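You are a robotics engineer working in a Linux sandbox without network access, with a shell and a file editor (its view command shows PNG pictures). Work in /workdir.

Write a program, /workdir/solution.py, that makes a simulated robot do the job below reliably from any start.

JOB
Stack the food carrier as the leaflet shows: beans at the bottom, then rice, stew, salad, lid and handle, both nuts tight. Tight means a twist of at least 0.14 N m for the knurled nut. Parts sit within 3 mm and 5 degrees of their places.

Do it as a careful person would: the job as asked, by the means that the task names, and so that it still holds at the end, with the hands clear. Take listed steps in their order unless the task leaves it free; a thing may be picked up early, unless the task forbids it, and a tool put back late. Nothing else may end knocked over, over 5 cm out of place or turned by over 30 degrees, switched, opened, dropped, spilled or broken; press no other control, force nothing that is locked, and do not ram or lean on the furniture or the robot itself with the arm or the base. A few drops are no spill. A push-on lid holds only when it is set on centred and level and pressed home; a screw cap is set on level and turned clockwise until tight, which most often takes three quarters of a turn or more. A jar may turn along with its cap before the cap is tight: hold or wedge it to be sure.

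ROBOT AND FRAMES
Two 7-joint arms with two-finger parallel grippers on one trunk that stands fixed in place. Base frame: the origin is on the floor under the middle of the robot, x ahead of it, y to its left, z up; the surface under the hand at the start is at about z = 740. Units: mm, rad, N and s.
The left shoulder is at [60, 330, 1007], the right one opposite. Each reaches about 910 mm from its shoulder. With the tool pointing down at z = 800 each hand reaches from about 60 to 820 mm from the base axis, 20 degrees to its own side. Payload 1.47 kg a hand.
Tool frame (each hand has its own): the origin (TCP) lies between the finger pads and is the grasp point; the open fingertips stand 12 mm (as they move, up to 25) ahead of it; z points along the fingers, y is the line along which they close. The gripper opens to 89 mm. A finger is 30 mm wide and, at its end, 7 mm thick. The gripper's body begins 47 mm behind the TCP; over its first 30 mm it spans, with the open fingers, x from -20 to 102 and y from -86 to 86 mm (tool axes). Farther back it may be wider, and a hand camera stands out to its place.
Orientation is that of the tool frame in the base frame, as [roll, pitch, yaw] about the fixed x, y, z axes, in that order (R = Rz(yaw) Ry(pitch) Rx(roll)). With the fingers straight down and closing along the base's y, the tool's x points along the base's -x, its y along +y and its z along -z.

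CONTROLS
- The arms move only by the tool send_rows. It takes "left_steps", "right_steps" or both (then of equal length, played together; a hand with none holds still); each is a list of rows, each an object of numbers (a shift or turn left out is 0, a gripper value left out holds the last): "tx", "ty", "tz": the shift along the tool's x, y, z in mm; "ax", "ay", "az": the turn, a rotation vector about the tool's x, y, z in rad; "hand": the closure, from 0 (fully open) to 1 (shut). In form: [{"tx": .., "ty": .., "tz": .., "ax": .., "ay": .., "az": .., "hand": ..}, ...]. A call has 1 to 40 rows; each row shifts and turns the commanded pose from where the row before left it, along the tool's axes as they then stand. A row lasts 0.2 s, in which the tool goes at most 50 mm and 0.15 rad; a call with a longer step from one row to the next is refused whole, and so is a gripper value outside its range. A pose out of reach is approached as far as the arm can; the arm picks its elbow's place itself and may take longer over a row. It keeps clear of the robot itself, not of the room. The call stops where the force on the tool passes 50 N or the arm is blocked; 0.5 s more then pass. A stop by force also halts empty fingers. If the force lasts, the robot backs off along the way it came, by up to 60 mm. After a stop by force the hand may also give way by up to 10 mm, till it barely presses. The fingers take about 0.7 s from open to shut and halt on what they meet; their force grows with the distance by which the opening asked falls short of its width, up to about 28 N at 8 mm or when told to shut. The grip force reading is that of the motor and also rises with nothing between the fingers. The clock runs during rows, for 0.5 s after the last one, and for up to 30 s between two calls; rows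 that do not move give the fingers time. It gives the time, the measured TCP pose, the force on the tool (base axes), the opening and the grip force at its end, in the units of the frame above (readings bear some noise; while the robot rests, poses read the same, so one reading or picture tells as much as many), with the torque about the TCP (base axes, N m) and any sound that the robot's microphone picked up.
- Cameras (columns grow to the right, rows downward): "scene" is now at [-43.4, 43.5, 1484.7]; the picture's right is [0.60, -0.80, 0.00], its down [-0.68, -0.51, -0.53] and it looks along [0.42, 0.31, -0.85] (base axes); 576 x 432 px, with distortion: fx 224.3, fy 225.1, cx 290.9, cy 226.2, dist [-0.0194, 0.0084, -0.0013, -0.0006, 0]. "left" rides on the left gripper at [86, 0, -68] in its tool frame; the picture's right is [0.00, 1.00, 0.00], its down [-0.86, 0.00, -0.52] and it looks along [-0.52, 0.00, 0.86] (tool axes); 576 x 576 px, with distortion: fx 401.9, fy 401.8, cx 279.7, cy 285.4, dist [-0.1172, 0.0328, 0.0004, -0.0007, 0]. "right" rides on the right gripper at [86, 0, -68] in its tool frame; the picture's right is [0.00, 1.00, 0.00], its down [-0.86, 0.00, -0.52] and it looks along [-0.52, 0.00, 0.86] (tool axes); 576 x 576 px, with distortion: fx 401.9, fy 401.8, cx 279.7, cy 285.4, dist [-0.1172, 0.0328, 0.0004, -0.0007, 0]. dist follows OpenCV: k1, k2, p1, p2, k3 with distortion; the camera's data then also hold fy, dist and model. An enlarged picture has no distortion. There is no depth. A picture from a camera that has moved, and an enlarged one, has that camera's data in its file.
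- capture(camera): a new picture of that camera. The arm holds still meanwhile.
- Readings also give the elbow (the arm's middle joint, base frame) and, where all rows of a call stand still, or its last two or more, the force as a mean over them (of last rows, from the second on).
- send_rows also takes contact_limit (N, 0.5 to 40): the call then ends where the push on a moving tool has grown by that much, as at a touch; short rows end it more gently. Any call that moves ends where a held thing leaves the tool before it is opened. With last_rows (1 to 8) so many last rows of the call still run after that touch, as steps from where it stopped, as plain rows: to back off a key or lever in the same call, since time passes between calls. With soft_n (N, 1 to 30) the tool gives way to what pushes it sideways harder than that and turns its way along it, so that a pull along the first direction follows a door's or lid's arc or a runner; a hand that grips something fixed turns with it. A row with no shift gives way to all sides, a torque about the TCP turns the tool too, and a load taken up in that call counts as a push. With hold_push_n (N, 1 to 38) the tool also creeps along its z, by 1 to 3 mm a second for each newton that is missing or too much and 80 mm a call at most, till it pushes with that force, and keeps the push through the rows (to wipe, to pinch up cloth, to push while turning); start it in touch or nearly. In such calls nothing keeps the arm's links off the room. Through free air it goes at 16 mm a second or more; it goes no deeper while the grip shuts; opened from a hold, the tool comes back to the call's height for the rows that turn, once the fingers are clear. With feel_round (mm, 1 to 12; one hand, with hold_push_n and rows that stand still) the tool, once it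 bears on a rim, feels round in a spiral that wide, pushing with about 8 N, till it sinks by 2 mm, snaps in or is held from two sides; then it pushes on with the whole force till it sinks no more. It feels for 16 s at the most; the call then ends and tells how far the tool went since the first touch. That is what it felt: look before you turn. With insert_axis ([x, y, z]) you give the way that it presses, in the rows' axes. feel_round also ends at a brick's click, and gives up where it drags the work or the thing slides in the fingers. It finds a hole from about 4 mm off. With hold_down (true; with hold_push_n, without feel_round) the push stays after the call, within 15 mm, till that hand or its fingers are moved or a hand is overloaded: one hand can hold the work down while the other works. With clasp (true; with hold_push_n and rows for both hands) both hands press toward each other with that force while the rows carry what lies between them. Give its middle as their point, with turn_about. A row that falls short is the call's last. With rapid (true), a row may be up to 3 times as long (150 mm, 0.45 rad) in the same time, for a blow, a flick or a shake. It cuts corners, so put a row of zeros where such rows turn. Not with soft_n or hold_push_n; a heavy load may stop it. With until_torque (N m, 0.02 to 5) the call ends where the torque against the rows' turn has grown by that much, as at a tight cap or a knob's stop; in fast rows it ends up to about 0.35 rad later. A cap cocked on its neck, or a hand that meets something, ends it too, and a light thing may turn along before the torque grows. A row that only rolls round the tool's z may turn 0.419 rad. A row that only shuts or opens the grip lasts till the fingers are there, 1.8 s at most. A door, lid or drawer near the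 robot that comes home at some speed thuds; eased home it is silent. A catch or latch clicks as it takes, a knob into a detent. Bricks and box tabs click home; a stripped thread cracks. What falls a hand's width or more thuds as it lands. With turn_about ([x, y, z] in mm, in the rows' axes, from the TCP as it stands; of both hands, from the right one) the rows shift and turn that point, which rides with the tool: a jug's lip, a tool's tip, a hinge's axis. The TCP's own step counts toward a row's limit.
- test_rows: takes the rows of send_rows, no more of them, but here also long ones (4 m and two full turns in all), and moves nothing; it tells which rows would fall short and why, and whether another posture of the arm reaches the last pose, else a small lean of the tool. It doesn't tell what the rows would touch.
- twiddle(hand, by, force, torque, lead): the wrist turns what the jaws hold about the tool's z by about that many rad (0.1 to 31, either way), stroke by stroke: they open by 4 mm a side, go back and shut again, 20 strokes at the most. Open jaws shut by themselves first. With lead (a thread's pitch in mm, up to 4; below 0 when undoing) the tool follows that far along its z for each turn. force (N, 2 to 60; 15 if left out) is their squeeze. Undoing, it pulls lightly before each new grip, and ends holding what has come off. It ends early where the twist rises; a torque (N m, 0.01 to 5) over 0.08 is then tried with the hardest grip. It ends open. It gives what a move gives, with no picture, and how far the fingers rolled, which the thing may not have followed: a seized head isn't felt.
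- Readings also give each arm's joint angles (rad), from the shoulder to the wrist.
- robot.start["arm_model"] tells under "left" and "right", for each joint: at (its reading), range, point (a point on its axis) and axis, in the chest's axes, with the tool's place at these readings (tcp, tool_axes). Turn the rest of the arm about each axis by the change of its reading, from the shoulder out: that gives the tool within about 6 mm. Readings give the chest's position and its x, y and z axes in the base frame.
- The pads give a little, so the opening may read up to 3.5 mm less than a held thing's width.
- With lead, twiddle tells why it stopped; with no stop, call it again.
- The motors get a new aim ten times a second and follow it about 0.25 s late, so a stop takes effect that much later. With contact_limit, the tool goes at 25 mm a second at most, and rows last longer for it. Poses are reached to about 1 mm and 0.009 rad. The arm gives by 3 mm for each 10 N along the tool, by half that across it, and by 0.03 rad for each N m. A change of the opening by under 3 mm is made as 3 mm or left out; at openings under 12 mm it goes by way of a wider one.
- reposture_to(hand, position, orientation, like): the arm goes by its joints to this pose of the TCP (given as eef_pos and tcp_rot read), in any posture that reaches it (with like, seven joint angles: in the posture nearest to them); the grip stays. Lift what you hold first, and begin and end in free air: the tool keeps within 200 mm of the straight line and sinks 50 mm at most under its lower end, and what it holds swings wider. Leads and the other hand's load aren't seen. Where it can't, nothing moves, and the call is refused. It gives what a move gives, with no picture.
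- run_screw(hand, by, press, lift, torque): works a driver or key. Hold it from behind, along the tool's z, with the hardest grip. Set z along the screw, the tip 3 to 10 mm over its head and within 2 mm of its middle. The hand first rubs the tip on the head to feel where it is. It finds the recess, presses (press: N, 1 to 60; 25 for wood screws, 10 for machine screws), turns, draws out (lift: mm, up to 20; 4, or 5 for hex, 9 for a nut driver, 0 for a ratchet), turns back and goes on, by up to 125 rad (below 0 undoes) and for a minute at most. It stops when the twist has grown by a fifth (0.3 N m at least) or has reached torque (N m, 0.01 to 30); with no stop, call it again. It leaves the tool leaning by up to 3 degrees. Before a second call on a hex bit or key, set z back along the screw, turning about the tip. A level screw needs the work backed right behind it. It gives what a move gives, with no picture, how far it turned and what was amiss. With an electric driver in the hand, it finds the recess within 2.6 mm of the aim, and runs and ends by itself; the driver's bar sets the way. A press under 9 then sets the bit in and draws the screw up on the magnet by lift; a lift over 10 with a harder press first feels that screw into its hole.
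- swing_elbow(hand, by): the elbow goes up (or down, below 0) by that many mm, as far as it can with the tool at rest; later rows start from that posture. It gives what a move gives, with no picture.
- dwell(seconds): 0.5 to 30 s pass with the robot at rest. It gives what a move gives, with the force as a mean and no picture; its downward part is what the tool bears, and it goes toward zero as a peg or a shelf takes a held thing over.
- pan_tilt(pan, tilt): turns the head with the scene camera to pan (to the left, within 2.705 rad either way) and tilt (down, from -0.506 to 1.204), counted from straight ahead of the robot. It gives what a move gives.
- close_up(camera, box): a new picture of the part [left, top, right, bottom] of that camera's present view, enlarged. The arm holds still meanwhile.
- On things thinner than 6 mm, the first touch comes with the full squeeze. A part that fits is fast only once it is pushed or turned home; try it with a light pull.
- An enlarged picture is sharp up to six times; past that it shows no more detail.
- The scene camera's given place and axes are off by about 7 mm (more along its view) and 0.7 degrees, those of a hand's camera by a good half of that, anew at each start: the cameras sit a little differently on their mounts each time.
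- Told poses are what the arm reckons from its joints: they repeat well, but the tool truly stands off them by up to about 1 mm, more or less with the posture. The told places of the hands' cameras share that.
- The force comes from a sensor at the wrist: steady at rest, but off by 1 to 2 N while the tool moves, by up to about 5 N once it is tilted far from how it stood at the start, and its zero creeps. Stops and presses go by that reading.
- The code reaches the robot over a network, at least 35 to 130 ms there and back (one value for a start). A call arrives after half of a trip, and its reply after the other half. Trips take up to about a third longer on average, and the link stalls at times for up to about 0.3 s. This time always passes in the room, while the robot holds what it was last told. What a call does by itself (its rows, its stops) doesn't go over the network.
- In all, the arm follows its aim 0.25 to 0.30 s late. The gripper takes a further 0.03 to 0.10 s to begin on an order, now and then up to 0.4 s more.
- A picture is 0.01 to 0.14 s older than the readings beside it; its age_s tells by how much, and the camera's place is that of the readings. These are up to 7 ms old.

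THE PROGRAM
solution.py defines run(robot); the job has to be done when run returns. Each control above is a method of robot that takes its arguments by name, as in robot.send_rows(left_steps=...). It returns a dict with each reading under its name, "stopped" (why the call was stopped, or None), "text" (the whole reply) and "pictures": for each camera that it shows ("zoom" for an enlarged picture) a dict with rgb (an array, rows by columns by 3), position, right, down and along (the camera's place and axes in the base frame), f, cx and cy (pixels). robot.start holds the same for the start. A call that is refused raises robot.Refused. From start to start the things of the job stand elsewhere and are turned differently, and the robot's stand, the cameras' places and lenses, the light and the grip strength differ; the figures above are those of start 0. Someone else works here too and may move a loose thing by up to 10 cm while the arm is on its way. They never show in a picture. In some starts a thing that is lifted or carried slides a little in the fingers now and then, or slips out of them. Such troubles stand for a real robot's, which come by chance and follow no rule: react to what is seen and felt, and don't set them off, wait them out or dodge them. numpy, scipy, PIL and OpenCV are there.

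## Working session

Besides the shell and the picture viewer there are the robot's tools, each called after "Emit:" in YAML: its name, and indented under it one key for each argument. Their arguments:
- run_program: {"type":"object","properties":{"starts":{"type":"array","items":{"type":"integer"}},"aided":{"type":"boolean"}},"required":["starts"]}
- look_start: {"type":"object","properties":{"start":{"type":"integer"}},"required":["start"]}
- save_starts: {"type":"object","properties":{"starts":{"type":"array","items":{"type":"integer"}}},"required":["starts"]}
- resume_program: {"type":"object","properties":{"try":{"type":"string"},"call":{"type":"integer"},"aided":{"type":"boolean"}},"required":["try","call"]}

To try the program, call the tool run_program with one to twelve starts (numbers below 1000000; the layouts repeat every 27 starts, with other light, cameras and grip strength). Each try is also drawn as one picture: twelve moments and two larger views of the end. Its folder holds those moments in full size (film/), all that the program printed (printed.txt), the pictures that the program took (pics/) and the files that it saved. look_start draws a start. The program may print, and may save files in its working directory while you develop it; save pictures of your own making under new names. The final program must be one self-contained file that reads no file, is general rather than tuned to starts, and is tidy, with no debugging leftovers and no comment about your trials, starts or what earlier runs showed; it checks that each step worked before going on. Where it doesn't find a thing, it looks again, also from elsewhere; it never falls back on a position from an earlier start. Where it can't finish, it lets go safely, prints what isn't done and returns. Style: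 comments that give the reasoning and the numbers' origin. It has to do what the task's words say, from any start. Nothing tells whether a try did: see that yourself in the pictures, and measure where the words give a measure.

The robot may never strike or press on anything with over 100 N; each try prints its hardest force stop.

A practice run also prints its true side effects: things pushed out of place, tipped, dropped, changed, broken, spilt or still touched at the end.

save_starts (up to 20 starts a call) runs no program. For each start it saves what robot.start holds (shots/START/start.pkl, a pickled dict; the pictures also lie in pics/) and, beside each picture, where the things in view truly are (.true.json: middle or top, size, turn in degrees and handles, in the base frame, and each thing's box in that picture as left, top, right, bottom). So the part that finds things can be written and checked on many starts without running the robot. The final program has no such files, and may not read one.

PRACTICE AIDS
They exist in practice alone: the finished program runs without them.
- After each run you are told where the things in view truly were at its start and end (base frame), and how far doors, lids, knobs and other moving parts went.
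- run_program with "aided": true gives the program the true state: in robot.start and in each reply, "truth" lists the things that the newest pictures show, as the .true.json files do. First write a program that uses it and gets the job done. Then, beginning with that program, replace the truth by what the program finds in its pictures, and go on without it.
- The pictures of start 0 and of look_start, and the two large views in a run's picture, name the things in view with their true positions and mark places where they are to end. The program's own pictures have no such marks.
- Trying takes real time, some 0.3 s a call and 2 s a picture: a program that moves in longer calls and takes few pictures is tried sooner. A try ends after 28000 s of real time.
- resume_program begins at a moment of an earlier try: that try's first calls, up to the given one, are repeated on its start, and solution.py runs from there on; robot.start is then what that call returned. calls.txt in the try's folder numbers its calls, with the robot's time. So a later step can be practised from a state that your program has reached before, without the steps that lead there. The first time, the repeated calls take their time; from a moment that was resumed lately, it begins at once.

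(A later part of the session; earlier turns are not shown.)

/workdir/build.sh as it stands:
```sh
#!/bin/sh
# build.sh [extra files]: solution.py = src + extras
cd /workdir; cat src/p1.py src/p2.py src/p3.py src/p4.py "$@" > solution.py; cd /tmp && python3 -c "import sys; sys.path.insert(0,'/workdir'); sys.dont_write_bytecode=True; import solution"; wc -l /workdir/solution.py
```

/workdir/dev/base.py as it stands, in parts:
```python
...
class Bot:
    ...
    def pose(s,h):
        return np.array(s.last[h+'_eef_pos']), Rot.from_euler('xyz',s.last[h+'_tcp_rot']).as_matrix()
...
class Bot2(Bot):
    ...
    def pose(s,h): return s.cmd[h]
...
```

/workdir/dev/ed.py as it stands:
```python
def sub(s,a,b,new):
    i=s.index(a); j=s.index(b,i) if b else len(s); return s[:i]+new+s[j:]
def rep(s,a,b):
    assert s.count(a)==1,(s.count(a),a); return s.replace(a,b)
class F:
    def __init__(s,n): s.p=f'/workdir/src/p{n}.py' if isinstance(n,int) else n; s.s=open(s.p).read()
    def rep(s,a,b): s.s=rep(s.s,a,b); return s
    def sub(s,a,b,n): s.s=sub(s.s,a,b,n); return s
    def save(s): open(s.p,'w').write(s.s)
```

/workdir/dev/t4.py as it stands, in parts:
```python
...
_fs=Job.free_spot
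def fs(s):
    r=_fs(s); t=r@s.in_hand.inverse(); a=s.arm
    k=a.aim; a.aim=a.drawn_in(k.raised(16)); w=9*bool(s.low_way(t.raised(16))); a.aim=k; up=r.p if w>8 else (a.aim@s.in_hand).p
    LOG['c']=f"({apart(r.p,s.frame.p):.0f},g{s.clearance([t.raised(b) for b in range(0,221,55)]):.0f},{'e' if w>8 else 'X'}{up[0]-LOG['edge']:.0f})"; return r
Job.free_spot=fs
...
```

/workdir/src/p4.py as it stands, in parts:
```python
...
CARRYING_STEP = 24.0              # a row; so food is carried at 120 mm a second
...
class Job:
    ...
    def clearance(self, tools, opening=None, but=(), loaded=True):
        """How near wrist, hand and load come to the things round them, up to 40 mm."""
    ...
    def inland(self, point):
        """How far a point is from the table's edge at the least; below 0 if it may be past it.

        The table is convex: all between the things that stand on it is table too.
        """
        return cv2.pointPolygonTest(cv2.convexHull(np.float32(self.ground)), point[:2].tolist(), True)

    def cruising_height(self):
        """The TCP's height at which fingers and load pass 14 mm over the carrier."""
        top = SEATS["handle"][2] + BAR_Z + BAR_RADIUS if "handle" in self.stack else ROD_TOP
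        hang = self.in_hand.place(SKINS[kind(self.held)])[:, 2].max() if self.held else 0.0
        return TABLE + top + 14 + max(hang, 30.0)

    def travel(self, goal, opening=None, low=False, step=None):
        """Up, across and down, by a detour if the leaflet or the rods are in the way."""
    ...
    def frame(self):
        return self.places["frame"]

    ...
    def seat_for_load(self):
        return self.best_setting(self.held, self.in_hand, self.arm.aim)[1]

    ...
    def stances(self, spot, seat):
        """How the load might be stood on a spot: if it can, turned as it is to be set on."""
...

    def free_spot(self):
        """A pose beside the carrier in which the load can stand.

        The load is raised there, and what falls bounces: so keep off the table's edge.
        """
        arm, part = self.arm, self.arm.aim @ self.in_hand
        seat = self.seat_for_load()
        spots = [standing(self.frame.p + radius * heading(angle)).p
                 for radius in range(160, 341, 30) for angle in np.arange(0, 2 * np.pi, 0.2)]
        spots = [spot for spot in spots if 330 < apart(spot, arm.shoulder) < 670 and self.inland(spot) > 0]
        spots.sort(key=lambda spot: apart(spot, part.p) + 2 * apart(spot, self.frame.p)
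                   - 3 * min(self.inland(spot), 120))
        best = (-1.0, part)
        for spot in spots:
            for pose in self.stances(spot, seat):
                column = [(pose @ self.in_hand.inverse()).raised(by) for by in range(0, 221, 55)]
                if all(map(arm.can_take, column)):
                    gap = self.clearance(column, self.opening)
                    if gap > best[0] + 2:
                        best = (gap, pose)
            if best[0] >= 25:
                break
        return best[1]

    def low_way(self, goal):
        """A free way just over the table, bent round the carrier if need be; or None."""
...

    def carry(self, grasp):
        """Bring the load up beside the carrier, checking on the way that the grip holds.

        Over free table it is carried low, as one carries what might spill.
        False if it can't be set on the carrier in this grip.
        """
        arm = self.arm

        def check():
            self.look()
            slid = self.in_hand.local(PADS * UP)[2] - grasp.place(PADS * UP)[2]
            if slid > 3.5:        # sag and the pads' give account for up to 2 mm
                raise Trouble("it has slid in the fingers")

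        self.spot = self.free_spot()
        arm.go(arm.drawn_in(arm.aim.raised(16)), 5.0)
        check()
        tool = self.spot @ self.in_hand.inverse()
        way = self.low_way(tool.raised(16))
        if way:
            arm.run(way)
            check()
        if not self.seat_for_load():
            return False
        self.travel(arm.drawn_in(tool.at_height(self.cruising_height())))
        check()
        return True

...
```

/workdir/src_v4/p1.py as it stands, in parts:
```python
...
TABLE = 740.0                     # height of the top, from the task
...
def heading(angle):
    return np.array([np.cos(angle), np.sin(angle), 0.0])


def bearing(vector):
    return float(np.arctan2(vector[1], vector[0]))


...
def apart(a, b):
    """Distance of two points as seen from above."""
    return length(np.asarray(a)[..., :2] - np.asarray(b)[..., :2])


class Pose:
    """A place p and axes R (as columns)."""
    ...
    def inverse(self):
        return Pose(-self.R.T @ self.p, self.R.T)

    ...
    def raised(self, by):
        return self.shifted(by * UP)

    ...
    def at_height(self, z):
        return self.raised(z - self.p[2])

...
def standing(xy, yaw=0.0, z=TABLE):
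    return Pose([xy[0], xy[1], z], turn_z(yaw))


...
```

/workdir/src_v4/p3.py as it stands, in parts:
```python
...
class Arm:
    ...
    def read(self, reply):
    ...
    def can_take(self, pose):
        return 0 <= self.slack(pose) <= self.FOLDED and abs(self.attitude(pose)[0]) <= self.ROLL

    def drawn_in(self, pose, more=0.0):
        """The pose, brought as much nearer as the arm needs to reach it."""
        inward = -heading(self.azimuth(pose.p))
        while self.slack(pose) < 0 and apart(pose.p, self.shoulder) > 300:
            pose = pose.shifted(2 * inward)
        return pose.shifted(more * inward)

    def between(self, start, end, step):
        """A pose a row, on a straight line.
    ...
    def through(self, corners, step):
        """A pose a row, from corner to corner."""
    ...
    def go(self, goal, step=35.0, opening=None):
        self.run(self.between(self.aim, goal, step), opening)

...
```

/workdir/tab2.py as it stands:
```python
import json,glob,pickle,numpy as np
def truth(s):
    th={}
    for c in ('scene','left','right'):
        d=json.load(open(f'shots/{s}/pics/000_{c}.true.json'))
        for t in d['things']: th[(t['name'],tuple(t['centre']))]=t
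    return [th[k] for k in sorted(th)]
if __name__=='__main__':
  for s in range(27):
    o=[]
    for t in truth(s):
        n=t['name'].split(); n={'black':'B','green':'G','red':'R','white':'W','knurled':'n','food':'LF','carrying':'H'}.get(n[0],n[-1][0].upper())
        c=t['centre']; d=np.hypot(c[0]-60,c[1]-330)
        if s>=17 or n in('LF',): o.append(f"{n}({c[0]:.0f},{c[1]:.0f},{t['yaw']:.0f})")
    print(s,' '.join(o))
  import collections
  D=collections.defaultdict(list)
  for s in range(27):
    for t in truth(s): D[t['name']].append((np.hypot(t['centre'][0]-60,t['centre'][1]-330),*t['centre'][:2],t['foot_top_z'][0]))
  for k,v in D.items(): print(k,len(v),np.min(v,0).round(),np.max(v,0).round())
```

```bash
cd /workdir/dev && cat > /tmp/e.py <<'EOF'
from ed import F
F(4).sub('''    def free_spot(self):''','''    def carry(self, grasp):''','''    def low_way(self, spot):
        """The tool's way with the load just over the table, bent round the carrier if need be; or None."""
        arm = self.arm
        start, goal = arm.aim, (spot @ self.in_hand.inverse()).raised(LOW)
        start = arm.drawn_in(start.raised(max(TABLE + LOW - (start @ self.in_hand).p[2], 0)))
        ways = [arm.between(start, goal, CARRYING_STEP)]
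        middle = ways[0][len(ways[0]) // 2]
        away = heading(bearing((middle @ self.in_hand).p - self.frame.p))
        for corner in (Pose(middle.p + bend * away, pose.R) for bend in (40, 80, 120) for pose in (middle, start)):
            if arm.can_take(corner) and self.inland((corner @ self.in_hand).p) > -20:
                ways.append(arm.through([start, corner, goal], CARRYING_STEP))
        return next((way for way in ways if self.clearance(way) > 8), None)

    def free_spot(self):
        """A pose beside the carrier in which the load can stand.

        The load is raised there, and what falls bounces: so keep off the table's edge.
        """
        def column(pose):
            return [(pose @ self.in_hand.inverse()).raised(by) for by in range(0, 221, 55)]

        arm, part, seat = self.arm, self.arm.aim @ self.in_hand, self.seat_for_load()
        spots = [standing(self.frame.p + radius * heading(angle)).p
                 for radius in range(160, 341, 30) for angle in np.arange(0, 2 * np.pi, 0.2)]
        spots = [spot for spot in spots if 330 < apart(spot, arm.shoulder) < 670 and self.inland(spot) > 0]
        spots.sort(key=lambda spot: apart(spot, part.p) + 2 * apart(spot, self.frame.p)
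                   - 3 * min(self.inland(spot), 120))
        poses = [pose for spot in spots for pose in self.stances(spot, seat) if all(map(arm.can_take, column(pose)))]
        gaps = [self.clearance(column(pose), self.opening) for pose in poses]
        poses = [pose for pose, gap in zip(poses, gaps) if gap >= min(max(gaps) - 4, 25)] or [part]
        return next((pose for pose in poses[:12] if self.low_way(pose)), poses[0])

''').rep('''        arm.go(arm.drawn_in(arm.aim.raised(16)), 5.0)
        check()
        tool = self.spot @ self.in_hand.inverse()
        way = self.low_way(tool.raised(16))
''','''        arm.go(arm.drawn_in(arm.aim.raised(LOW)), 5.0)
        check()
        way = self.low_way(self.spot)
''').rep('''        self.travel(arm.drawn_in(tool.at_height(self.cruising_height())))
        check()
''','''        self.travel(arm.drawn_in((self.spot @ self.in_hand.inverse()).at_height(self.cruising_height())))
        check()
''').save()
EOF
PYTHONPATH=. python3 /tmp/e.py; grep -n "def low_way" ../src/p4.py; sed -n '/def stances/,/def let_go/p' ../src/p4.py
```

```text
560:    def low_way(self, spot):
    def stances(self, spot, seat):
        """How the load might be stood on a spot: if it can, turned as it is to be set on."""
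        arm, part = self.arm, self.arm.aim @ self.in_hand
        if (self.width, self.opening) == GRIP_BY_THE_ENDS:
            # Within 30 degrees of upright, the handle rocks onto its heavy strap.
            pose = Pose(spot, arm.posed(spot, lean=1.0).R @ self.in_hand.R)
            return [pose.raised(TABLE - pose.place(SKINS["handle"])[:, 2].min())]
        if has_fallen(part):
            poses = [standing(spot, arm.azimuth(spot) + np.pi / 2 + roll) @ ON_ITS_SIDE
                     for roll in (0, 0.8, -0.8, 1.6, -1.6, 2.2, -2.2)]
            return [pose for pose in poses
                    if self.ease(self.approach(self.by_the_ends(pose)), FULL_OPENING, []) > 20]
        if seat:
            return [standing(spot, (self.frame @ seat).yaw)]
        if kind(self.held) in ROUND:
            return [standing(spot, part.yaw + arm.azimuth(spot) - arm.azimuth(part.p))]
        # Ears across the arm's direction leave the choice of either side.
        return [standing(spot, arm.azimuth(spot) + side * np.pi / 2) for side in (1, -1)]

    def low_way(self, spot):
        """The tool's way with the load just over the table, bent round the carrier if need be; or None."""
        arm = self.arm
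        start, goal = arm.aim, (spot @ self.in_hand.inverse()).raised(LOW)
        start = arm.drawn_in(start.raised(max(TABLE + LOW - (start @ self.in_hand).p[2], 0)))
        ways = [arm.between(start, goal, CARRYING_STEP)]
        middle = ways[0][len(ways[0]) // 2]
        away = heading(bearing((middle @ self.in_hand).p - self.frame.p))
        for corner in (Pose(middle.p + bend * away, pose.R) for bend in (40, 80, 120) for pose in (middle, start)):
            if arm.can_take(corner) and self.inland((corner @ self.in_hand).p) > -20:
                ways.append(arm.through([start, corner, goal], CARRYING_STEP))
        return next((way for way in ways if self.clearance(way) > 8), None)

    def free_spot(self):
        """A pose beside the carrier in which the load can stand.

        The load is raised there, and what falls bounces: so keep off the table's edge.
        """
        def column(pose):
            return [(pose @ self.in_hand.inverse()).raised(by) for by in range(0, 221, 55)]

        arm, part, seat = self.arm, self.arm.aim @ self.in_hand, self.seat_for_load()
        spots = [standing(self.frame.p + radius * heading(angle)).p
                 for radius in range(160, 341, 30) for angle in np.arange(0, 2 * np.pi, 0.2)]
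        spots = [spot for spot in spots if 330 < apart(spot, arm.shoulder) < 670 and self.inland(spot) > 0]
        spots.sort(key=lambda spot: apart(spot, part.p) + 2 * apart(spot, self.frame.p)
                   - 3 * min(self.inland(spot), 120))
        poses = [pose for spot in spots for pose in self.stances(spot, seat) if all(map(arm.can_take, column(pose)))]
        gaps = [self.clearance(column(pose), self.opening) for pose in poses]
        poses = [pose for pose, gap in zip(poses, gaps) if gap >= min(max(gaps) - 4, 25)] or [part]
        return next((pose for pose in poses[:12] if self.low_way(pose)), poses[0])

    def carry(self, grasp):
        """Bring the load up beside the carrier, checking on the way that the grip holds.

        Over free table it is carried low, as one carries what might spill.
        False if it can't be set on the carrier in this grip.
        """
        arm = self.arm

        def check():
            self.look()
            slid = self.in_hand.local(PADS * UP)[2] - grasp.place(PADS * UP)[2]
            if slid > 3.5:        # sag and the pads' give account for up to 2 mm
                raise Trouble("it has slid in the fingers")

        self.spot = self.free_spot()
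        arm.go(arm.drawn_in(arm.aim.raised(LOW)), 5.0)
        check()
        way = self.low_way(self.spot)
        if way:
            arm.run(way)
            check()
        if not self.seat_for_load():
            return False
        self.travel(arm.drawn_in((self.spot @ self.in_hand.inverse()).at_height(self.cruising_height())))
        check()
        return True

    # ------------------------------------------------------------ putting down
    def let_go(self):
```

```bash
cd /workdir/dev && cat > /tmp/e.py <<'EOF'
from ed import F
F(4).rep('''    def low_way(self, spot):''','''    def low_way(self, start, spot):''').rep('''        arm = self.arm
        start, goal = arm.aim, (spot @ self.in_hand.inverse()).raised(LOW)
        start = arm.drawn_in(start.raised(max(TABLE + LOW - (start @ self.in_hand).p[2], 0)))
''','''        arm, goal = self.arm, (spot @ self.in_hand.inverse()).raised(LOW)
''').rep('''    def free_spot(self):
        """A pose beside the carrier in which the load can stand.
''','''    def free_spot(self, start):
        """A pose beside the carrier in which the load can stand, easily got to from this tool pose.
''').rep('''if self.low_way(pose)), poses[0])''','''if self.low_way(start, pose)), poses[0])''').rep('''        self.spot = self.free_spot()
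        arm.go(arm.drawn_in(arm.aim.raised(LOW)), 5.0)
        check()
        way = self.low_way(self.spot)
''','''        lifted = arm.drawn_in(arm.aim.raised(LOW))
        self.spot = self.free_spot(lifted)
        arm.go(lifted, 5.0)
        check()
        way = self.low_way(arm.aim, self.spot)
''').rep('''PADS = 16.0 ''','''LOW = 16.0                        # over free table a load is carried this high
PADS = 16.0 ''').save()
EOF
PYTHONPATH=. python3 /tmp/e.py; python3 - <<'EOF'
s=open('t4.py').read()
s=s.replace("def fs(s):\n    r=_fs(s);","def fs(s,st):\n    t0=time.time(); r=_fs(s,st); LOG['fs']=max(LOG.get('fs',0),time.time()-t0);").replace("k=a.aim; a.aim=a.drawn_in(k.raised(16)); w=9*bool(s.low_way(t.raised(16))); a.aim=k;","w=9*bool(s.low_way(st,r));").replace(' moved{',' fs{LOG[\'fs\']:.1f} moved{')
open('t4.py','w').write(s)
EOF
timeout 580 python3 t4.py | sed 's/ nu(.*)//; s/ slack.*//'
```

```text
0: be(190,g27,e153) ri(190,g27,X276) st(190,g29,e198) sa(160,g31,e228) li(190,g40,e234) ha(160,g32,e199) fs0.5 moved0
1: be(250,g40,e157) ri(220,g27,X259) st(220,g40,e228) sa(250,g40,e157) li(190,g40,e228) ha(190,g36,e266) fs0.7 moved0
2: be(280,g32,e115) ri(160,g26,e247) st(160,g40,e216) sa(160,g38,e234) li(160,g35,e247) ha(160,g33,e234) fs0.3 moved0
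3: be(280,g33,e131) ri(250,g34,X268) st(220,g40,e211) sa(220,g40,e236) li(190,g40,e211) ha(160,g25,e168) fs0.3 moved0
4: be(160,g33,e130) ri(160,g33,X267) st(190,g26,e229) sa(190,g32,e252) li(190,g40,e229) ha(190,g26,e229) fs0.4 moved0
5: be(280,g40,e108) ri(280,g40,X268) st(190,g31,e166) sa(160,g30,e196) li(190,g39,e202) ha(160,g30,e167) fs0.3 moved0
6: be(220,g33,e83) ri(250,g26,e220) st(220,g40,e221) sa(160,g40,e209) li(160,g28,e191) ha(160,g33,e191) fs0.3 moved0
7: be(190,g26,e118) ri(190,g28,e243) st(190,g28,e243) sa(280,g25,e290) li(190,g40,e205) ha(190,g33,e265) fs0.3 moved0
8: be(160,g27,e119) ri(160,g27,X272) st(190,g30,e229) sa(220,g40,e216) li(190,g40,e229) ha(190,g29,e229) fs0.2 moved0
9: be(220,g30,e110) ri(160,g40,e245) st(160,g40,e213) sa(160,g40,e232) li(160,g35,e213) ha(160,g40,e200) fs0.2 moved0
10: be(190,g33,e148) ri(160,g27,e154) st(160,g27,e154) sa(160,g35,e223) li(190,g40,e193) ha(160,g27,e223) fs0.2 moved0
11: be(190,g30,e138) ri(160,g27,X285) st(220,g31,e212) sa(160,g28,e213) li(190,g40,e256) ha(160,g34,e144) fs0.8 moved0
12: be(190,g35,e100) ri(220,g32,e233) st(190,g40,e233) sa(160,g28,e221) li(190,g40,e233) ha(190,g40,e233) fs0.2 moved11
13: be(250,g16,e118) ri(220,g23,X281) st(160,g40,e209) sa(160,g40,e228) li(190,g36,e246) ha(160,g33,e228) fs0.3 moved27
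14: be(160,g26,e158) ri(160,g26,X293) st(220,g40,e230) sa(220,g40,e211) li(190,g40,e230) ha(160,g25,e158) fs0.8 moved0
15: be(280,g23,e128) ri(280,g23,X259) st(160,g27,e209) sa(220,g40,e233) li(190,g40,e208) ha(160,g27,e209) fs0.2 moved0
16: be(160,g40,e121) ri(160,g40,e221) st(160,g40,e221) sa(160,g26,e240) li(190,g40,e220) ha(160,g33,e221) fs0.2 moved0
17: be(160,g23,e150) ri(160,g23,X287) st(190,g28,e231) sa(250,g40,e221) li(190,g37,e231) ha(190,g34,e268) fs0.4 moved0
18: be(250,g32,e112) ri(250,g32,X271) st(160,g26,e208) sa(190,g40,e217) li(190,g40,e232) ha(160,g26,e208) fs0.3 moved0
19: be(160,g30,e108) ri(220,g40,e222) st(220,g40,e222) sa(160,g29,e242) li(190,g40,e222) ha(190,g40,e222) fs0.2 moved7
20: be(160,g40,e143) ri(190,g37,e264) st(190,g37,e264) sa(160,g26,e252) li(190,g40,e264) ha(160,g25,e152) fs0.2 moved0
21: be(220,g33,e136) ri(160,g33,e239) st(190,g27,e201) sa(160,g36,e226) li(160,g35,e239) ha(160,g32,e226) fs0.4 moved0
22: be(190,g26,e143) ri(190,g26,X270) st(190,g40,e188) sa(160,g27,e218) li(190,g39,e224) ha(160,g25,e218) fs0.6 moved0
23: be(250,g27,e145) ri(280,g37,e204) st(160,g33,e174) sa(220,g40,e243) li(190,g40,e225) ha(160,g28,e174) fs0.3 moved0
24: be(160,g25,e160) ri(160,g25,X257) st(190,g35,e159) sa(190,g35,e217) li(190,g39,e195) ha(160,g27,e160) fs0.6 moved0
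25: be(280,g25,e162) ri(250,g32,X308) st(160,g40,e232) sa(160,g34,e251) li(160,g29,e264) ha(160,g40,e219) fs0.3 moved11
26: be(220,g37,e182) ri(250,g34,X249) st(190,g40,e164) sa(220,g40,e226) li(190,g26,e239) ha(220,g35,e269) fs0.4 moved0
```

```bash
cd /workdir/dev && cat > /tmp/e.py <<'EOF'
from ed import F
F(4).rep('''        self.travel(arm.drawn_in((self.spot @ self.in_hand.inverse()).at_height(self.cruising_height())))
''','''        self.travel(arm.drawn_in(arm.aim.at_height(self.cruising_height())))
''').save()
EOF
PYTHONPATH=. python3 /tmp/e.py; cat t10.py t11.py; timeout 280 python3 t4.py | grep -c FAIL
```

```text
# fallen handle: planning only
__name__='x'
exec(open('/workdir/dev/t4.py').read())
__name__='__main__'
def fallen(s):
    global LOG,J
    LOG=dict(slack=99,t=0,roll=0,name='handle'); dice=np.random.default_rng(s); o=f'{s}:'
    for k in range(8):
        st=pickle.load(open(f'shots/{s}/start.pkl','rb')); j=Job(Fake(st)); j.finder=FF(); J=j; T=truth(s)
        for t in T:
            if t['name'] in NM: n=NM[t['name']]; j.places[n if n!='nut' else f'nut {1+("nut 1" in j.places)}']=tpose(t)
        j.places.pop('leaflet',0); j.ground=[p.p[:2] for p in j.places.values()]
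        j.places['leaflet']=standing([max(j.frame.p[0]+95,min(j.places['rice'].p[0],j.places['salad'].p[0])+75),j.frame.p[1]])
        for n in list(SEATS)[:5]: j.places.pop(n,0); j.stack[n]=Pose(SEATS[n],np.eye(3))
        h=j.places['handle']
        for _ in range(99):
            P=standing(h.p[:2]+dice.normal(size=2)*15,h.yaw+np.pi*(k%2)+dice.normal()*(.2 if k<4 else .8))@standing([0,-52],0,0)@ON_ITS_SIDE
            if min(b.gap(P.local(j.obstacles(['handle']))) for b in BLOCKS['handle'])>1: break
        j.places['handle']=P; a=j.arm; a.aim=a.pose=a.posed(a.at(.1,580,1120)); a.last_joint=0; a.mount.known=True
        o+=f" r{wrap(bearing(P.R[:,2])-a.azimuth(P.p)):.1f}d{apart(P.place([0,0,BAR_Z]),j.frame.p):.0f}"
        try:
            for _ in range(3):
                g=j.best_grasp('handle',j.grips('handle')); j.pick('handle',g); assert not j.carry(g); o+='ES'[j.width<9]; j.set_down(); t=np.degrees(j.spot.tilt); o+=f'>{t:.0f}'
                if t<35: break
        except Trouble as t: o+='!'+str(t)[-12:].replace(' ','_')
    return o
_f=Arm.follow
def fo(s,p,opening=None,**k):
    r=_f(s,p,opening,**k)
    if opening==0: s.opening=J.width
    return r
Arm.follow=fo
pmap(fallen,range(1,13))
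# moved parts: planning only
__name__='x'
exec(open('/workdir/dev/t4.py').read())
__name__='__main__'
from collections import Counter
def setup(s):
    st=pickle.load(open(f'shots/{s}/start.pkl','rb')); j=Job(Fake(st)); j.finder=FF(); T=truth(s)
    if s==0: T=T+[dict(name='carrier lid',centre=[650,900,0],yaw=0,foot_top_z=[740])]
    for t in T:
        if t['name'] in NM: n=NM[t['name']]; j.places[n if n!='nut' else f'nut {1+("nut 1" in j.places)}']=tpose(t)
    j.places.pop('leaflet',0); j.ground=[p.p[:2] for p in j.places.values()]
    j.places['leaflet']=standing([max(j.frame.p[0]+95,min(j.places['rice'].p[0],j.places['salad'].p[0])+75),j.frame.p[1]])
    a=j.arm; a.aim=a.pose=a.posed(a.at(.1,580,1120)); a.last_joint=0; a.mount.known=True; j.other.go(j.other.parked())
    return j
def moved(s):
    global LOG
    dice=np.random.default_rng(s); o=[]
    for name in SEATS:
        for k in range(int(sys.argv[1])):
            LOG=dict(slack=99,t=0,roll=0,name=name); j=setup(s)
            for n in list(SEATS)[:list(SEATS).index(name)]: j.places.pop(n,0); j.stack[n]=Pose(SEATS[n],np.eye(3))
            h=j.places[name]
            if s in(12,13,25) and name not in PANS: j.places['frame']=j.frame.shifted(-25*heading(j.arm.azimuth(j.frame.p)))
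            for _ in range(99):
                P=standing(h.p+dice.uniform(50,100)*heading(dice.uniform(0,6.3)),h.yaw+dice.normal()*.05)
                if min(b.gap(P.local(j.obstacles([name]))) for b in BLOCKS[kind(name)])>10: break
            j.places[name]=P; j.ground.append(P.p[:2]); global J; J=j; r=apart(P.p,j.arm.shoulder)
            try:
                j.bring(name)
                if 'D' in LOG: o.append(name[:3]+'+'*LOG['D'])
            except Trouble as t: o.append(f"{name[:3]}(r{r:.0f} f{apart(P.p,j.frame.p):.0f} l{(j.places['leaflet'].p-P.p)[0]:.0f} {str(t)[-5:]})")
    return f'{s}: '+' '.join(o)
_dr=Job.drag
def dr(s,n):
    _lg=s.let_go
    def lg(): s.places[n]=(s.arm.aim@s.in_hand).at_height(740); _lg()
    s.let_go=lg
    try: _dr(s,n); LOG['D']=LOG.get('D',0)+1
    finally: del s.let_go
Job.drag=dr
_f=Arm.follow
def fo(s,p,opening=None,**k):
    r=_f(s,p,opening,**k)
    if opening==0: s.opening=J.width
    return r
Arm.follow=fo
if __name__=='__main__': pmap(moved,eval(sys.argv[2]))
0
```

```bash
cd /workdir/dev && sed -i "s/^        for n in list(SEATS)\[:5\]/        j.ground+=[j.places['leaflet'].place([LEAFLET_PROP,q*LEAFLET_SIDE,0])[:2] for q in(1,-1)]\n&/" t10.py && sed -i "s/^    a=j.arm; a.aim=a.pose=a.posed(a.at(.1,580,1120)); a.last_joint=0; a.mount.known=True; j.other/    j.ground+=[j.places['leaflet'].place([LEAFLET_PROP,q*LEAFLET_SIDE,0])[:2] for q in(1,-1)]\n&/" t11.py && sed -i "s/LOG\['edge'\]:.0f/LOG.get('edge',0):.0f/; s/up\[0\]-LOG\['edge'\]/up[0]-LOG.get('edge',0)/" t4.py && timeout 280 python3 t10.py | cut -c1-200; timeout 280 python3 t11.py 2 "range(0,27,2)" | cut -c1-200
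```

```text
1: r2.5d175E>18 r-0.6d100S>82E>18 r2.5d189E>18 r-0.5d79S>82E>18 r2.1d181E>18 r-0.6d99S>82E>18 r-3.0d181S>82E>18 r-0.7d141S>82E>18
2: r-0.4d125S>82E>18 r2.8d262S>82E>18 r-0.4d131S>82E>18 r2.6d237E>18 r-0.0d137S>82E>18 r2.2d228E>18 r0.3d140S>82E>18 r3.1d224S>82E>18
3: r-0.3d137S>82E>18 r2.6d200E>18 r-0.6d163E>18 r2.6d140E>18 r-1.3d182E>18 r2.4d190E>18 r-0.5d120S>82E>18 r2.2d152E>18
4: r-0.5d119S>82E>18 r2.3d182E>18 r-1.2d146S>82E>18 r2.6d198E>18 r-2.1d174E>18 r-3.1d177S>82E>18 r-1.4d159E>18 r2.1d202E>18
5: r2.7d233S>82E>18 r-0.4d128S>82E>18 r2.9d234S>82E>18 r-0.6d131S>82E>18 r2.8d235S>82E>18 r-1.3d211E>18 r2.2d209E>18 r-0.9d159E>18
6: r2.1d181E>18 r-0.2d99S>82E>18 r2.7d186S>82E>18 r-0.7d83S>82E>18 r2.1d203E>18 r-1.2d105S>82E>18 r2.9d205S>82E>18 r-0.2d114S>82E>18
7: r-0.9d117S>82E>18 r2.1d189E>18 r-1.0d109S>82E>18 r2.3d193E>18 r-0.8d126S>82E>18 r2.0d161E>18 r-2.3d218E>18 r2.5d196E>18
8: r2.6d196E>18 r-0.2d82S>82E>18 r3.0d190S>82E>18 r-0.2d83S>82E>18 r-3.1d170S>82E>18 r-0.4d74S>82E>18 r-2.1d154E>18 r-0.3d89S>82E>18
9: r-0.4d105S>82E>18 r3.0d185S>82E>18 r0.3d110S>82E>18 r-3.1d194S>82E>18 r1.1d126S>82E>18 r2.7d203S>82E>18 r-1.0d125S>82E>18 r-2.7d204S>82E>18
10: r3.0d265S>82E>18 r0.0d149S>82E>18 r-3.1d234S>82E>18 r-0.2d154S>82E>18 r2.3d253E>18 r-1.5d196E>18 r2.3d252E>18 r0.5d185E>18
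11: r3.0d203S>82E>18 r-0.4d105S>82E>18 r2.9d189S>82E>18 r-0.4d140S>82E>18 r2.5d193E>18 r-0.5d103S>82E>18 r2.1d208E>18 r-0.9d123S>82E>18
12: r2.7d227S>82E>18 r-0.8d119S>82E>18 r2.6d224E>18 r-0.4d103S>82E>18 r1.8d233E>18 r0.2d119S>82E>18 r3.1d222S>82E>18 r-0.6d123S>82E>18
0: ric+ lid+
2: 
4: 
6: 
8: 
10: 
12: 
14: nut+ nut(r885 f317 l-115 reach) nut+
16: 
18: ric+
20: lid+
22: 
24: ric+ lid+ lid(r944 f520 l-17 reach)
26: 
```

```bash
cd /workdir && ./build.sh dev/hook.py
```

```text
2052 /workdir/solution.py
```

Emit:
run_program:
  starts: [122,123,124,125,126,127,128,129,130,131,132,134]
  aided: true

```text
start 122: the program ran to its end; ended at 709 s after 499 calls; force stops 0; side effects: none; picture: runs/031_start122/film.png
truly, at the start (base frame, mm): carrier frame middle [678.0, 321.0, 843.0], turned -95.0 degrees; black bean pan middle [540.0, 10.0, 763.0], turned 111.0 degrees; white rice pan middle [735.0, 525.0, 763.0], turned -91.0 degrees; red stew pan middle [573.0, 564.0, 763.0], turned -86.0 degrees; green salad pan middle [728.0, 91.0, 763.0], turned -90.0 degrees; carrier lid middle [609.0, 805.0, 751.0], turned -161.0 degrees; carrying handle middle [517.0, 320.0, 764.0], turned -87.0 degrees; knurled nut middle [719.0, -165.0, 748.0], turned 29.0 degrees; knurled nut middle [860.0, 39.0, 748.0], turned -159.0 degrees
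truly, at the end (base frame, mm): carrier frame middle [679.0, 320.0, 843.0], turned -94.0 degrees; black bean pan middle [679.0, 322.0, 768.0], turned 85.0 degrees; white rice pan middle [680.0, 321.0, 808.0], turned -94.0 degrees; red stew pan middle [679.0, 321.0, 848.0], turned -94.0 degrees; green salad pan middle [679.0, 320.0, 888.0], turned -94.0 degrees; carrier lid middle [680.0, 320.0, 916.0], turned 115.0 degrees; carrying handle middle [680.0, 320.0, 952.0], turned -94.0 degrees; knurled nut middle [674.0, 248.0, 942.0], turned 67.0 degrees; knurled nut middle [684.0, 392.0, 942.0], turned -41.0 degrees
[32] beans: it has slid in the fingers
[141] salad: stopped in row 5 (left hand): the held thing left the tool
[189] lid: stopped in row 7 (left hand): the held thing left the tool
[499] The carrier is stacked and both nuts are tight.

start 123: the program ran to its end; ended at 640 s after 427 calls; force stops 0; side effects: none; picture: runs/031_start123/film.png
truly, at the start (base frame, mm): carrier frame middle [664.0, 437.0, 843.0], turned 66.0 degrees; black bean pan middle [565.0, 199.0, 763.0], turned -84.0 degrees; white rice pan middle [709.0, 651.0, 763.0], turned -89.0 degrees; red stew pan middle [525.0, 644.0, 763.0], turned -92.0 degrees; green salad pan middle [710.0, 215.0, 763.0], turned -90.0 degrees; carrier lid middle [561.0, 841.0, 751.0], turned 39.0 degrees; carrying handle middle [531.0, 401.0, 764.0], turned -93.0 degrees; knurled nut middle [571.0, 71.0, 748.0], turned 95.0 degrees; knurled nut middle [637.0, 0.0, 748.0], turned 29.0 degrees
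truly, at the end (base frame, mm): carrier frame middle [664.0, 436.0, 843.0], turned 65.0 degrees; black bean pan middle [665.0, 436.0, 768.0], turned -115.0 degrees; white rice pan middle [664.0, 437.0, 808.0], turned -115.0 degrees; red stew pan middle [665.0, 437.0, 848.0], turned -115.0 degrees; green salad pan middle [665.0, 436.0, 888.0], turned -115.0 degrees; carrier lid middle [665.0, 437.0, 916.0], turned 3.0 degrees; carrying handle middle [665.0, 436.0, 952.0], turned -115.0 degrees; knurled nut middle [633.0, 371.0, 942.0], turned 121.0 degrees; knurled nut middle [694.0, 502.0, 942.0], turned 74.0 degrees
[310] nut 2: the fingers didn't close on it
[427] The carrier is stacked and both nuts are tight.

start 124: the program ran to its end; ended at 723 s after 507 calls; force stops 0; side effects: none; picture: runs/031_start124/film.png
truly, at the start (base frame, mm): carrier frame middle [624.0, 423.0, 843.0], turned 10.0 degrees; black bean pan middle [507.0, 233.0, 763.0], turned -83.0 degrees; white rice pan middle [667.0, 634.0, 763.0], turned -91.0 degrees; red stew pan middle [500.0, 799.0, 763.0], turned 65.0 degrees; green salad pan middle [663.0, 206.0, 763.0], turned -87.0 degrees; carrier lid middle [713.0, 891.0, 751.0], turned 80.0 degrees; carrying handle middle [473.0, 496.0, 764.0], turned -75.0 degrees; knurled nut middle [523.0, 79.0, 748.0], turned 12.0 degrees; knurled nut middle [806.0, 12.0, 748.0], turned 61.0 degrees
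truly, at the end (base frame, mm): carrier frame middle [625.0, 422.0, 843.0], turned 11.0 degrees; black bean pan middle [624.0, 423.0, 768.0], turned 12.0 degrees; white rice pan middle [625.0, 421.0, 808.0], turned -168.0 degrees; red stew pan middle [625.0, 422.0, 848.0], turned 11.0 degrees; green salad pan middle [625.0, 423.0, 888.0], turned 11.0 degrees; carrier lid middle [626.0, 423.0, 916.0], turned 49.0 degrees; carrying handle middle [626.0, 423.0, 952.0], turned -169.0 degrees; knurled nut middle [696.0, 437.0, 942.0], turned 54.0 degrees; knurled nut middle [555.0, 408.0, 942.0], turned 93.0 degrees
[92] stew: it has slid in the fingers
[219] handle: it has slid in the fingers
[259] nut 1: it isn't where it was
[507] The carrier is stacked and both nuts are tight.

start 125: the program ran to its end; ended at 675 s after 485 calls; force stops 0; side effects: none; picture: runs/031_start125/film.png
truly, at the start (base frame, mm): carrier frame middle [522.0, 489.0, 843.0], turned 92.0 degrees; black bean pan middle [443.0, 274.0, 763.0], turned -87.0 degrees; white rice pan middle [610.0, 695.0, 763.0], turned -90.0 degrees; red stew pan middle [457.0, 749.0, 763.0], turned -78.0 degrees; green salad pan middle [587.0, 249.0, 763.0], turned 96.0 degrees; carrier lid middle [657.0, 925.0, 751.0], turned -168.0 degrees; carrying handle middle [398.0, 516.0, 764.0], turned -96.0 degrees; knurled nut middle [418.0, 122.0, 748.0], turned 80.0 degrees; knurled nut middle [606.0, 56.0, 748.0], turned 112.0 degrees
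truly, at the end (base frame, mm): carrier frame middle [522.0, 489.0, 843.0], turned 91.0 degrees; black bean pan middle [524.0, 488.0, 768.0], turned -89.0 degrees; white rice pan middle [522.0, 490.0, 808.0], turned -89.0 degrees; red stew pan middle [524.0, 489.0, 848.0], turned -89.0 degrees; green salad pan middle [522.0, 489.0, 888.0], turned 92.0 degrees; carrier lid middle [523.0, 488.0, 916.0], turned -154.0 degrees; carrying handle middle [522.0, 489.0, 952.0], turned -88.0 degrees; knurled nut middle [524.0, 417.0, 942.0], turned 120.0 degrees
[123] salad: the fingers have lost their hold
[124] salad: stopped in row 1 (left hand): the held thing left the tool
[145] salad: stopped in row 6 (left hand): the held thing left the tool
[201] lid: it isn't where it was
[485] The carrier is stacked and both nuts are tight.

start 126: the program ran to its end; ended at 647 s after 469 calls; force stops 0; side effects: none; picture: runs/031_start126/film.png
truly, at the start (base frame, mm): carrier frame middle [711.0, 398.0, 843.0], turned -90.0 degrees; black bean pan middle [530.0, 131.0, 763.0], turned -111.0 degrees; white rice pan middle [707.0, 602.0, 763.0], turned -88.0 degrees; red stew pan middle [538.0, 578.0, 763.0], turned -82.0 degrees; green salad pan middle [697.0, 136.0, 763.0], turned -86.0 degrees; carrier lid middle [659.0, 827.0, 751.0], turned -142.0 degrees; carrying handle middle [571.0, 376.0, 764.0], turned -120.0 degrees; knurled nut middle [511.0, -68.0, 748.0], turned -53.0 degrees; knurled nut middle [752.0, -15.0, 748.0], turned -97.0 degrees
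truly, at the end (base frame, mm): carrier frame middle [710.0, 399.0, 843.0], turned -90.0 degrees; black bean pan middle [710.0, 397.0, 768.0], turned -90.0 degrees; white rice pan middle [711.0, 399.0, 808.0], turned -90.0 degrees; red stew pan middle [709.0, 399.0, 848.0], turned -90.0 degrees; green salad pan middle [711.0, 399.0, 888.0], turned -90.0 degrees; carrier lid middle [711.0, 399.0, 916.0], turned -104.0 degrees; carrying handle middle [711.0, 399.0, 952.0], turned -89.0 degrees; knurled nut middle [710.0, 471.0, 942.0], turned 0.0 degrees; knurled nut middle [710.0, 327.0, 942.0], turned 20.0 degrees
[172] lid: stopped in row 8 (left hand): the held thing left the tool
[469] The carrier is stacked and both nuts are tight.

start 127: the program ran to its end; ended at 686 s after 470 calls; force stops 0; side effects: none; picture: runs/031_start127/film.png
truly, at the start (base frame, mm): carrier frame middle [695.0, 331.0, 843.0], turned -57.0 degrees; black bean pan middle [573.0, 65.0, 763.0], turned -89.0 degrees; white rice pan middle [724.0, 539.0, 763.0], turned -89.0 degrees; red stew pan middle [535.0, 665.0, 763.0], turned 46.0 degrees; green salad pan middle [714.0, 107.0, 763.0], turned -84.0 degrees; carrier lid middle [800.0, 759.0, 751.0], turned 35.0 degrees; carrying handle middle [540.0, 396.0, 764.0], turned -103.0 degrees; knurled nut middle [659.0, -66.0, 748.0], turned 153.0 degrees; knurled nut middle [814.0, -58.0, 748.0], turned 133.0 degrees
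truly, at the end (base frame, mm): carrier frame middle [691.0, 331.0, 843.0], turned -58.0 degrees; black bean pan middle [690.0, 331.0, 768.0], turned -58.0 degrees; white rice pan middle [692.0, 332.0, 808.0], turned -58.0 degrees; red stew pan middle [690.0, 331.0, 848.0], turned -58.0 degrees; green salad pan middle [692.0, 331.0, 888.0], turned -58.0 degrees; carrier lid middle [692.0, 330.0, 916.0], turned 6.0 degrees; carrying handle middle [692.0, 331.0, 952.0], turned -58.0 degrees; knurled nut middle [729.0, 270.0, 942.0], turned -179.0 degrees; knurled nut middle [653.0, 392.0, 942.0], turned 166.0 degrees
truly, parts that move: can flattener lever turns from 0 (shut) to 78 (open) degrees: -0 at the start, -0 to -0 on the way, -0 at the end
[22] beans: it isn't where it was
[470] The carrier is stacked and both nuts are tight.

start 128: the program ran to its end; ended at 669 s after 478 calls; force stops 0; side effects: none; picture: runs/031_start128/film.png
truly, at the start (base frame, mm): carrier frame middle [648.0, 413.0, 843.0], turned 108.0 degrees; black bean pan middle [484.0, 190.0, 763.0], turned 2.0 degrees; white rice pan middle [659.0, 624.0, 763.0], turned -76.0 degrees; red stew pan middle [496.0, 694.0, 763.0], turned -91.0 degrees; green salad pan middle [648.0, 189.0, 763.0], turned -90.0 degrees; carrier lid middle [700.0, 823.0, 751.0], turned -23.0 degrees; carrying handle middle [453.0, 481.0, 764.0], turned -94.0 degrees; knurled nut middle [643.0, 66.0, 748.0], turned 169.0 degrees; knurled nut middle [677.0, -15.0, 748.0], turned -19.0 degrees
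truly, at the end (base frame, mm): carrier frame middle [648.0, 412.0, 843.0], turned 107.0 degrees; black bean pan middle [647.0, 411.0, 768.0], turned 107.0 degrees; white rice pan middle [649.0, 411.0, 808.0], turned -73.0 degrees; red stew pan middle [647.0, 412.0, 848.0], turned -73.0 degrees; green salad pan middle [649.0, 413.0, 888.0], turned -73.0 degrees; carrier lid middle [648.0, 412.0, 916.0], turned -99.0 degrees; carrying handle middle [647.0, 412.0, 952.0], turned -72.0 degrees; knurled nut middle [627.0, 481.0, 942.0], turned -152.0 degrees; knurled nut middle [669.0, 343.0, 942.0], turned 12.0 degrees
[148] lid: the fingers didn't close on it
[224] handle: it doesn't sit in its place
[478] The carrier is stacked and both nuts are tight.

start 129: the program ran to its end; ended at 677 s after 476 calls; force stops 0; side effects: none; picture: runs/031_start129/film.png
truly, at the start (base frame, mm): carrier frame middle [534.0, 539.0, 843.0], turned 23.0 degrees; black bean pan middle [377.0, 306.0, 763.0], turned 1.0 degrees; white rice pan middle [565.0, 778.0, 763.0], turned -83.0 degrees; red stew pan middle [366.0, 797.0, 763.0], turned -138.0 degrees; green salad pan middle [549.0, 263.0, 763.0], turned -95.0 degrees; carrier lid middle [506.0, 991.0, 751.0], turned 63.0 degrees; carrying handle middle [365.0, 524.0, 764.0], turned -98.0 degrees; knurled nut middle [406.0, 216.0, 748.0], turned 95.0 degrees; knurled nut middle [654.0, 92.0, 748.0], turned 16.0 degrees
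truly, at the end (base frame, mm): carrier frame middle [533.0, 539.0, 843.0], turned 23.0 degrees; black bean pan middle [535.0, 539.0, 768.0], turned 23.0 degrees; white rice pan middle [535.0, 539.0, 808.0], turned -157.0 degrees; red stew pan middle [534.0, 540.0, 848.0], turned -157.0 degrees; green salad pan middle [534.0, 539.0, 888.0], turned 23.0 degrees; carrier lid middle [534.0, 539.0, 916.0], turned 31.0 degrees; carrying handle middle [534.0, 540.0, 952.0], turned -157.0 degrees; knurled nut middle [467.0, 511.0, 942.0], turned 136.0 degrees; knurled nut middle [600.0, 567.0, 942.0], turned 61.0 degrees
[193] handle: it doesn't lie in the fingers as it should
[217] handle: it doesn't lie in the fingers as it should
[476] The carrier is stacked and both nuts are tight.

start 130: the program ran to its end; ended at 668 s after 479 calls; force stops 0; side effects: none; picture: runs/031_start130/film.png
truly, at the start (base frame, mm): carrier frame middle [698.0, 370.0, 843.0], turned -83.0 degrees; black bean pan middle [526.0, 148.0, 763.0], turned -67.0 degrees; white rice pan middle [701.0, 596.0, 763.0], turned -107.0 degrees; red stew pan middle [506.0, 607.0, 763.0], turned -93.0 degrees; green salad pan middle [706.0, 168.0, 763.0], turned -95.0 degrees; carrier lid middle [613.0, 811.0, 751.0], turned -155.0 degrees; carrying handle middle [544.0, 387.0, 764.0], turned 120.0 degrees; knurled nut middle [641.0, -70.0, 748.0], turned 96.0 degrees; knurled nut middle [550.0, -14.0, 748.0], turned 105.0 degrees
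truly, at the end (base frame, mm): carrier frame middle [698.0, 369.0, 843.0], turned -83.0 degrees; black bean pan middle [699.0, 369.0, 768.0], turned -83.0 degrees; white rice pan middle [698.0, 370.0, 808.0], turned -83.0 degrees; red stew pan middle [699.0, 369.0, 848.0], turned -83.0 degrees; green salad pan middle [699.0, 368.0, 888.0], turned -83.0 degrees; carrier lid middle [699.0, 368.0, 916.0], turned 122.0 degrees; carrying handle middle [699.0, 369.0, 952.0], turned 97.0 degrees; knurled nut middle [690.0, 440.0, 942.0], turned 141.0 degrees; knurled nut middle [707.0, 297.0, 942.0], turned 135.0 degrees
[58] rice: stopped in row 4 (left hand): the held thing left the tool
[68] rice: it isn't where it was
[218] handle: it has slid in the fingers
[479] The carrier is stacked and both nuts are tight.

start 131: the program ran to its end; ended at 663 s after 461 calls; force stops 0; side effects: none; picture: runs/031_start131/film.png
truly, at the start (base frame, mm): carrier frame middle [703.0, 391.0, 843.0], turned 92.0 degrees; black bean pan middle [548.0, 114.0, 763.0], turned 104.0 degrees; white rice pan middle [716.0, 614.0, 763.0], turned -82.0 degrees; red stew pan middle [510.0, 583.0, 763.0], turned 131.0 degrees; green salad pan middle [720.0, 201.0, 763.0], turned -90.0 degrees; carrier lid middle [746.0, 847.0, 751.0], turned -27.0 degrees; carrying handle middle [539.0, 375.0, 764.0], turned -85.0 degrees; knurled nut middle [659.0, -72.0, 748.0], turned -57.0 degrees; knurled nut middle [681.0, 30.0, 748.0], turned -84.0 degrees
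truly, at the end (base frame, mm): carrier frame middle [703.0, 390.0, 843.0], turned 92.0 degrees; black bean pan middle [704.0, 391.0, 768.0], turned 92.0 degrees; white rice pan middle [704.0, 390.0, 808.0], turned -88.0 degrees; red stew pan middle [702.0, 390.0, 848.0], turned 92.0 degrees; green salad pan middle [703.0, 390.0, 888.0], turned -87.0 degrees; carrier lid middle [703.0, 390.0, 916.0], turned -68.0 degrees; carrying handle middle [703.0, 389.0, 952.0], turned -88.0 degrees; knurled nut middle [706.0, 318.0, 942.0], turned -23.0 degrees; knurled nut middle [700.0, 462.0, 942.0], turned -46.0 degrees
[145] lid: stopped in row 13 (left hand): the held thing left the tool
[164] lid: stopped in row 6 (left hand): the held thing left the tool
[461] The carrier is stacked and both nuts are tight.

start 132: the program ran to its end; ended at 641 s after 462 calls; force stops 0; side effects: none; picture: runs/031_start132/film.png
truly, at the start (base frame, mm): carrier frame middle [701.0, 392.0, 843.0], turned -81.0 degrees; black bean pan middle [540.0, 26.0, 763.0], turned -115.0 degrees; white rice pan middle [720.0, 624.0, 763.0], turned -90.0 degrees; red stew pan middle [538.0, 635.0, 763.0], turned -122.0 degrees; green salad pan middle [728.0, 157.0, 763.0], turned -95.0 degrees; carrier lid middle [766.0, 840.0, 751.0], turned 110.0 degrees; carrying handle middle [557.0, 367.0, 764.0], turned -122.0 degrees; knurled nut middle [737.0, 37.0, 748.0], turned -95.0 degrees; knurled nut middle [696.0, -68.0, 748.0], turned -131.0 degrees
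truly, at the end (base frame, mm): carrier frame middle [701.0, 392.0, 843.0], turned -82.0 degrees; black bean pan middle [701.0, 392.0, 768.0], turned -82.0 degrees; white rice pan middle [702.0, 393.0, 808.0], turned -82.0 degrees; red stew pan middle [702.0, 393.0, 848.0], turned -82.0 degrees; green salad pan middle [702.0, 392.0, 888.0], turned -82.0 degrees; carrier lid middle [702.0, 391.0, 916.0], turned 125.0 degrees; carrying handle middle [701.0, 392.0, 952.0], turned -81.0 degrees; knurled nut middle [712.0, 320.0, 942.0], turned -73.0 degrees; knurled nut middle [691.0, 463.0, 942.0], turned -89.0 degrees
[462] The carrier is stacked and both nuts are tight.

start 134: the program ran to its end; ended at 618 s after 437 calls; force stops 0; side effects: none; picture: runs/031_start134/film.png
truly, at the start (base frame, mm): carrier frame middle [486.0, 554.0, 843.0], turned -95.0 degrees; black bean pan middle [421.0, 323.0, 763.0], turned -13.0 degrees; white rice pan middle [528.0, 748.0, 763.0], turned -92.0 degrees; red stew pan middle [371.0, 765.0, 763.0], turned -89.0 degrees; green salad pan middle [662.0, 238.0, 763.0], turned 76.0 degrees; carrier lid middle [441.0, 996.0, 751.0], turned 133.0 degrees; carrying handle middle [354.0, 502.0, 764.0], turned -103.0 degrees; knurled nut middle [458.0, 203.0, 748.0], turned 56.0 degrees; knurled nut middle [593.0, 88.0, 748.0], turned -105.0 degrees
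truly, at the end (base frame, mm): carrier frame middle [487.0, 553.0, 843.0], turned -95.0 degrees; black bean pan middle [487.0, 554.0, 768.0], turned 85.0 degrees; white rice pan middle [487.0, 554.0, 808.0], turned -95.0 degrees; red stew pan middle [487.0, 555.0, 848.0], turned -95.0 degrees; green salad pan middle [487.0, 555.0, 888.0], turned 85.0 degrees; carrier lid middle [487.0, 554.0, 916.0], turned 101.0 degrees; carrying handle middle [487.0, 554.0, 952.0], turned -95.0 degrees; knurled nut middle [481.0, 482.0, 942.0], turned 94.0 degrees; knurled nut middle [492.0, 625.0, 942.0], turned 2.0 degrees
[437] The carrier is stacked and both nuts are tight.
```

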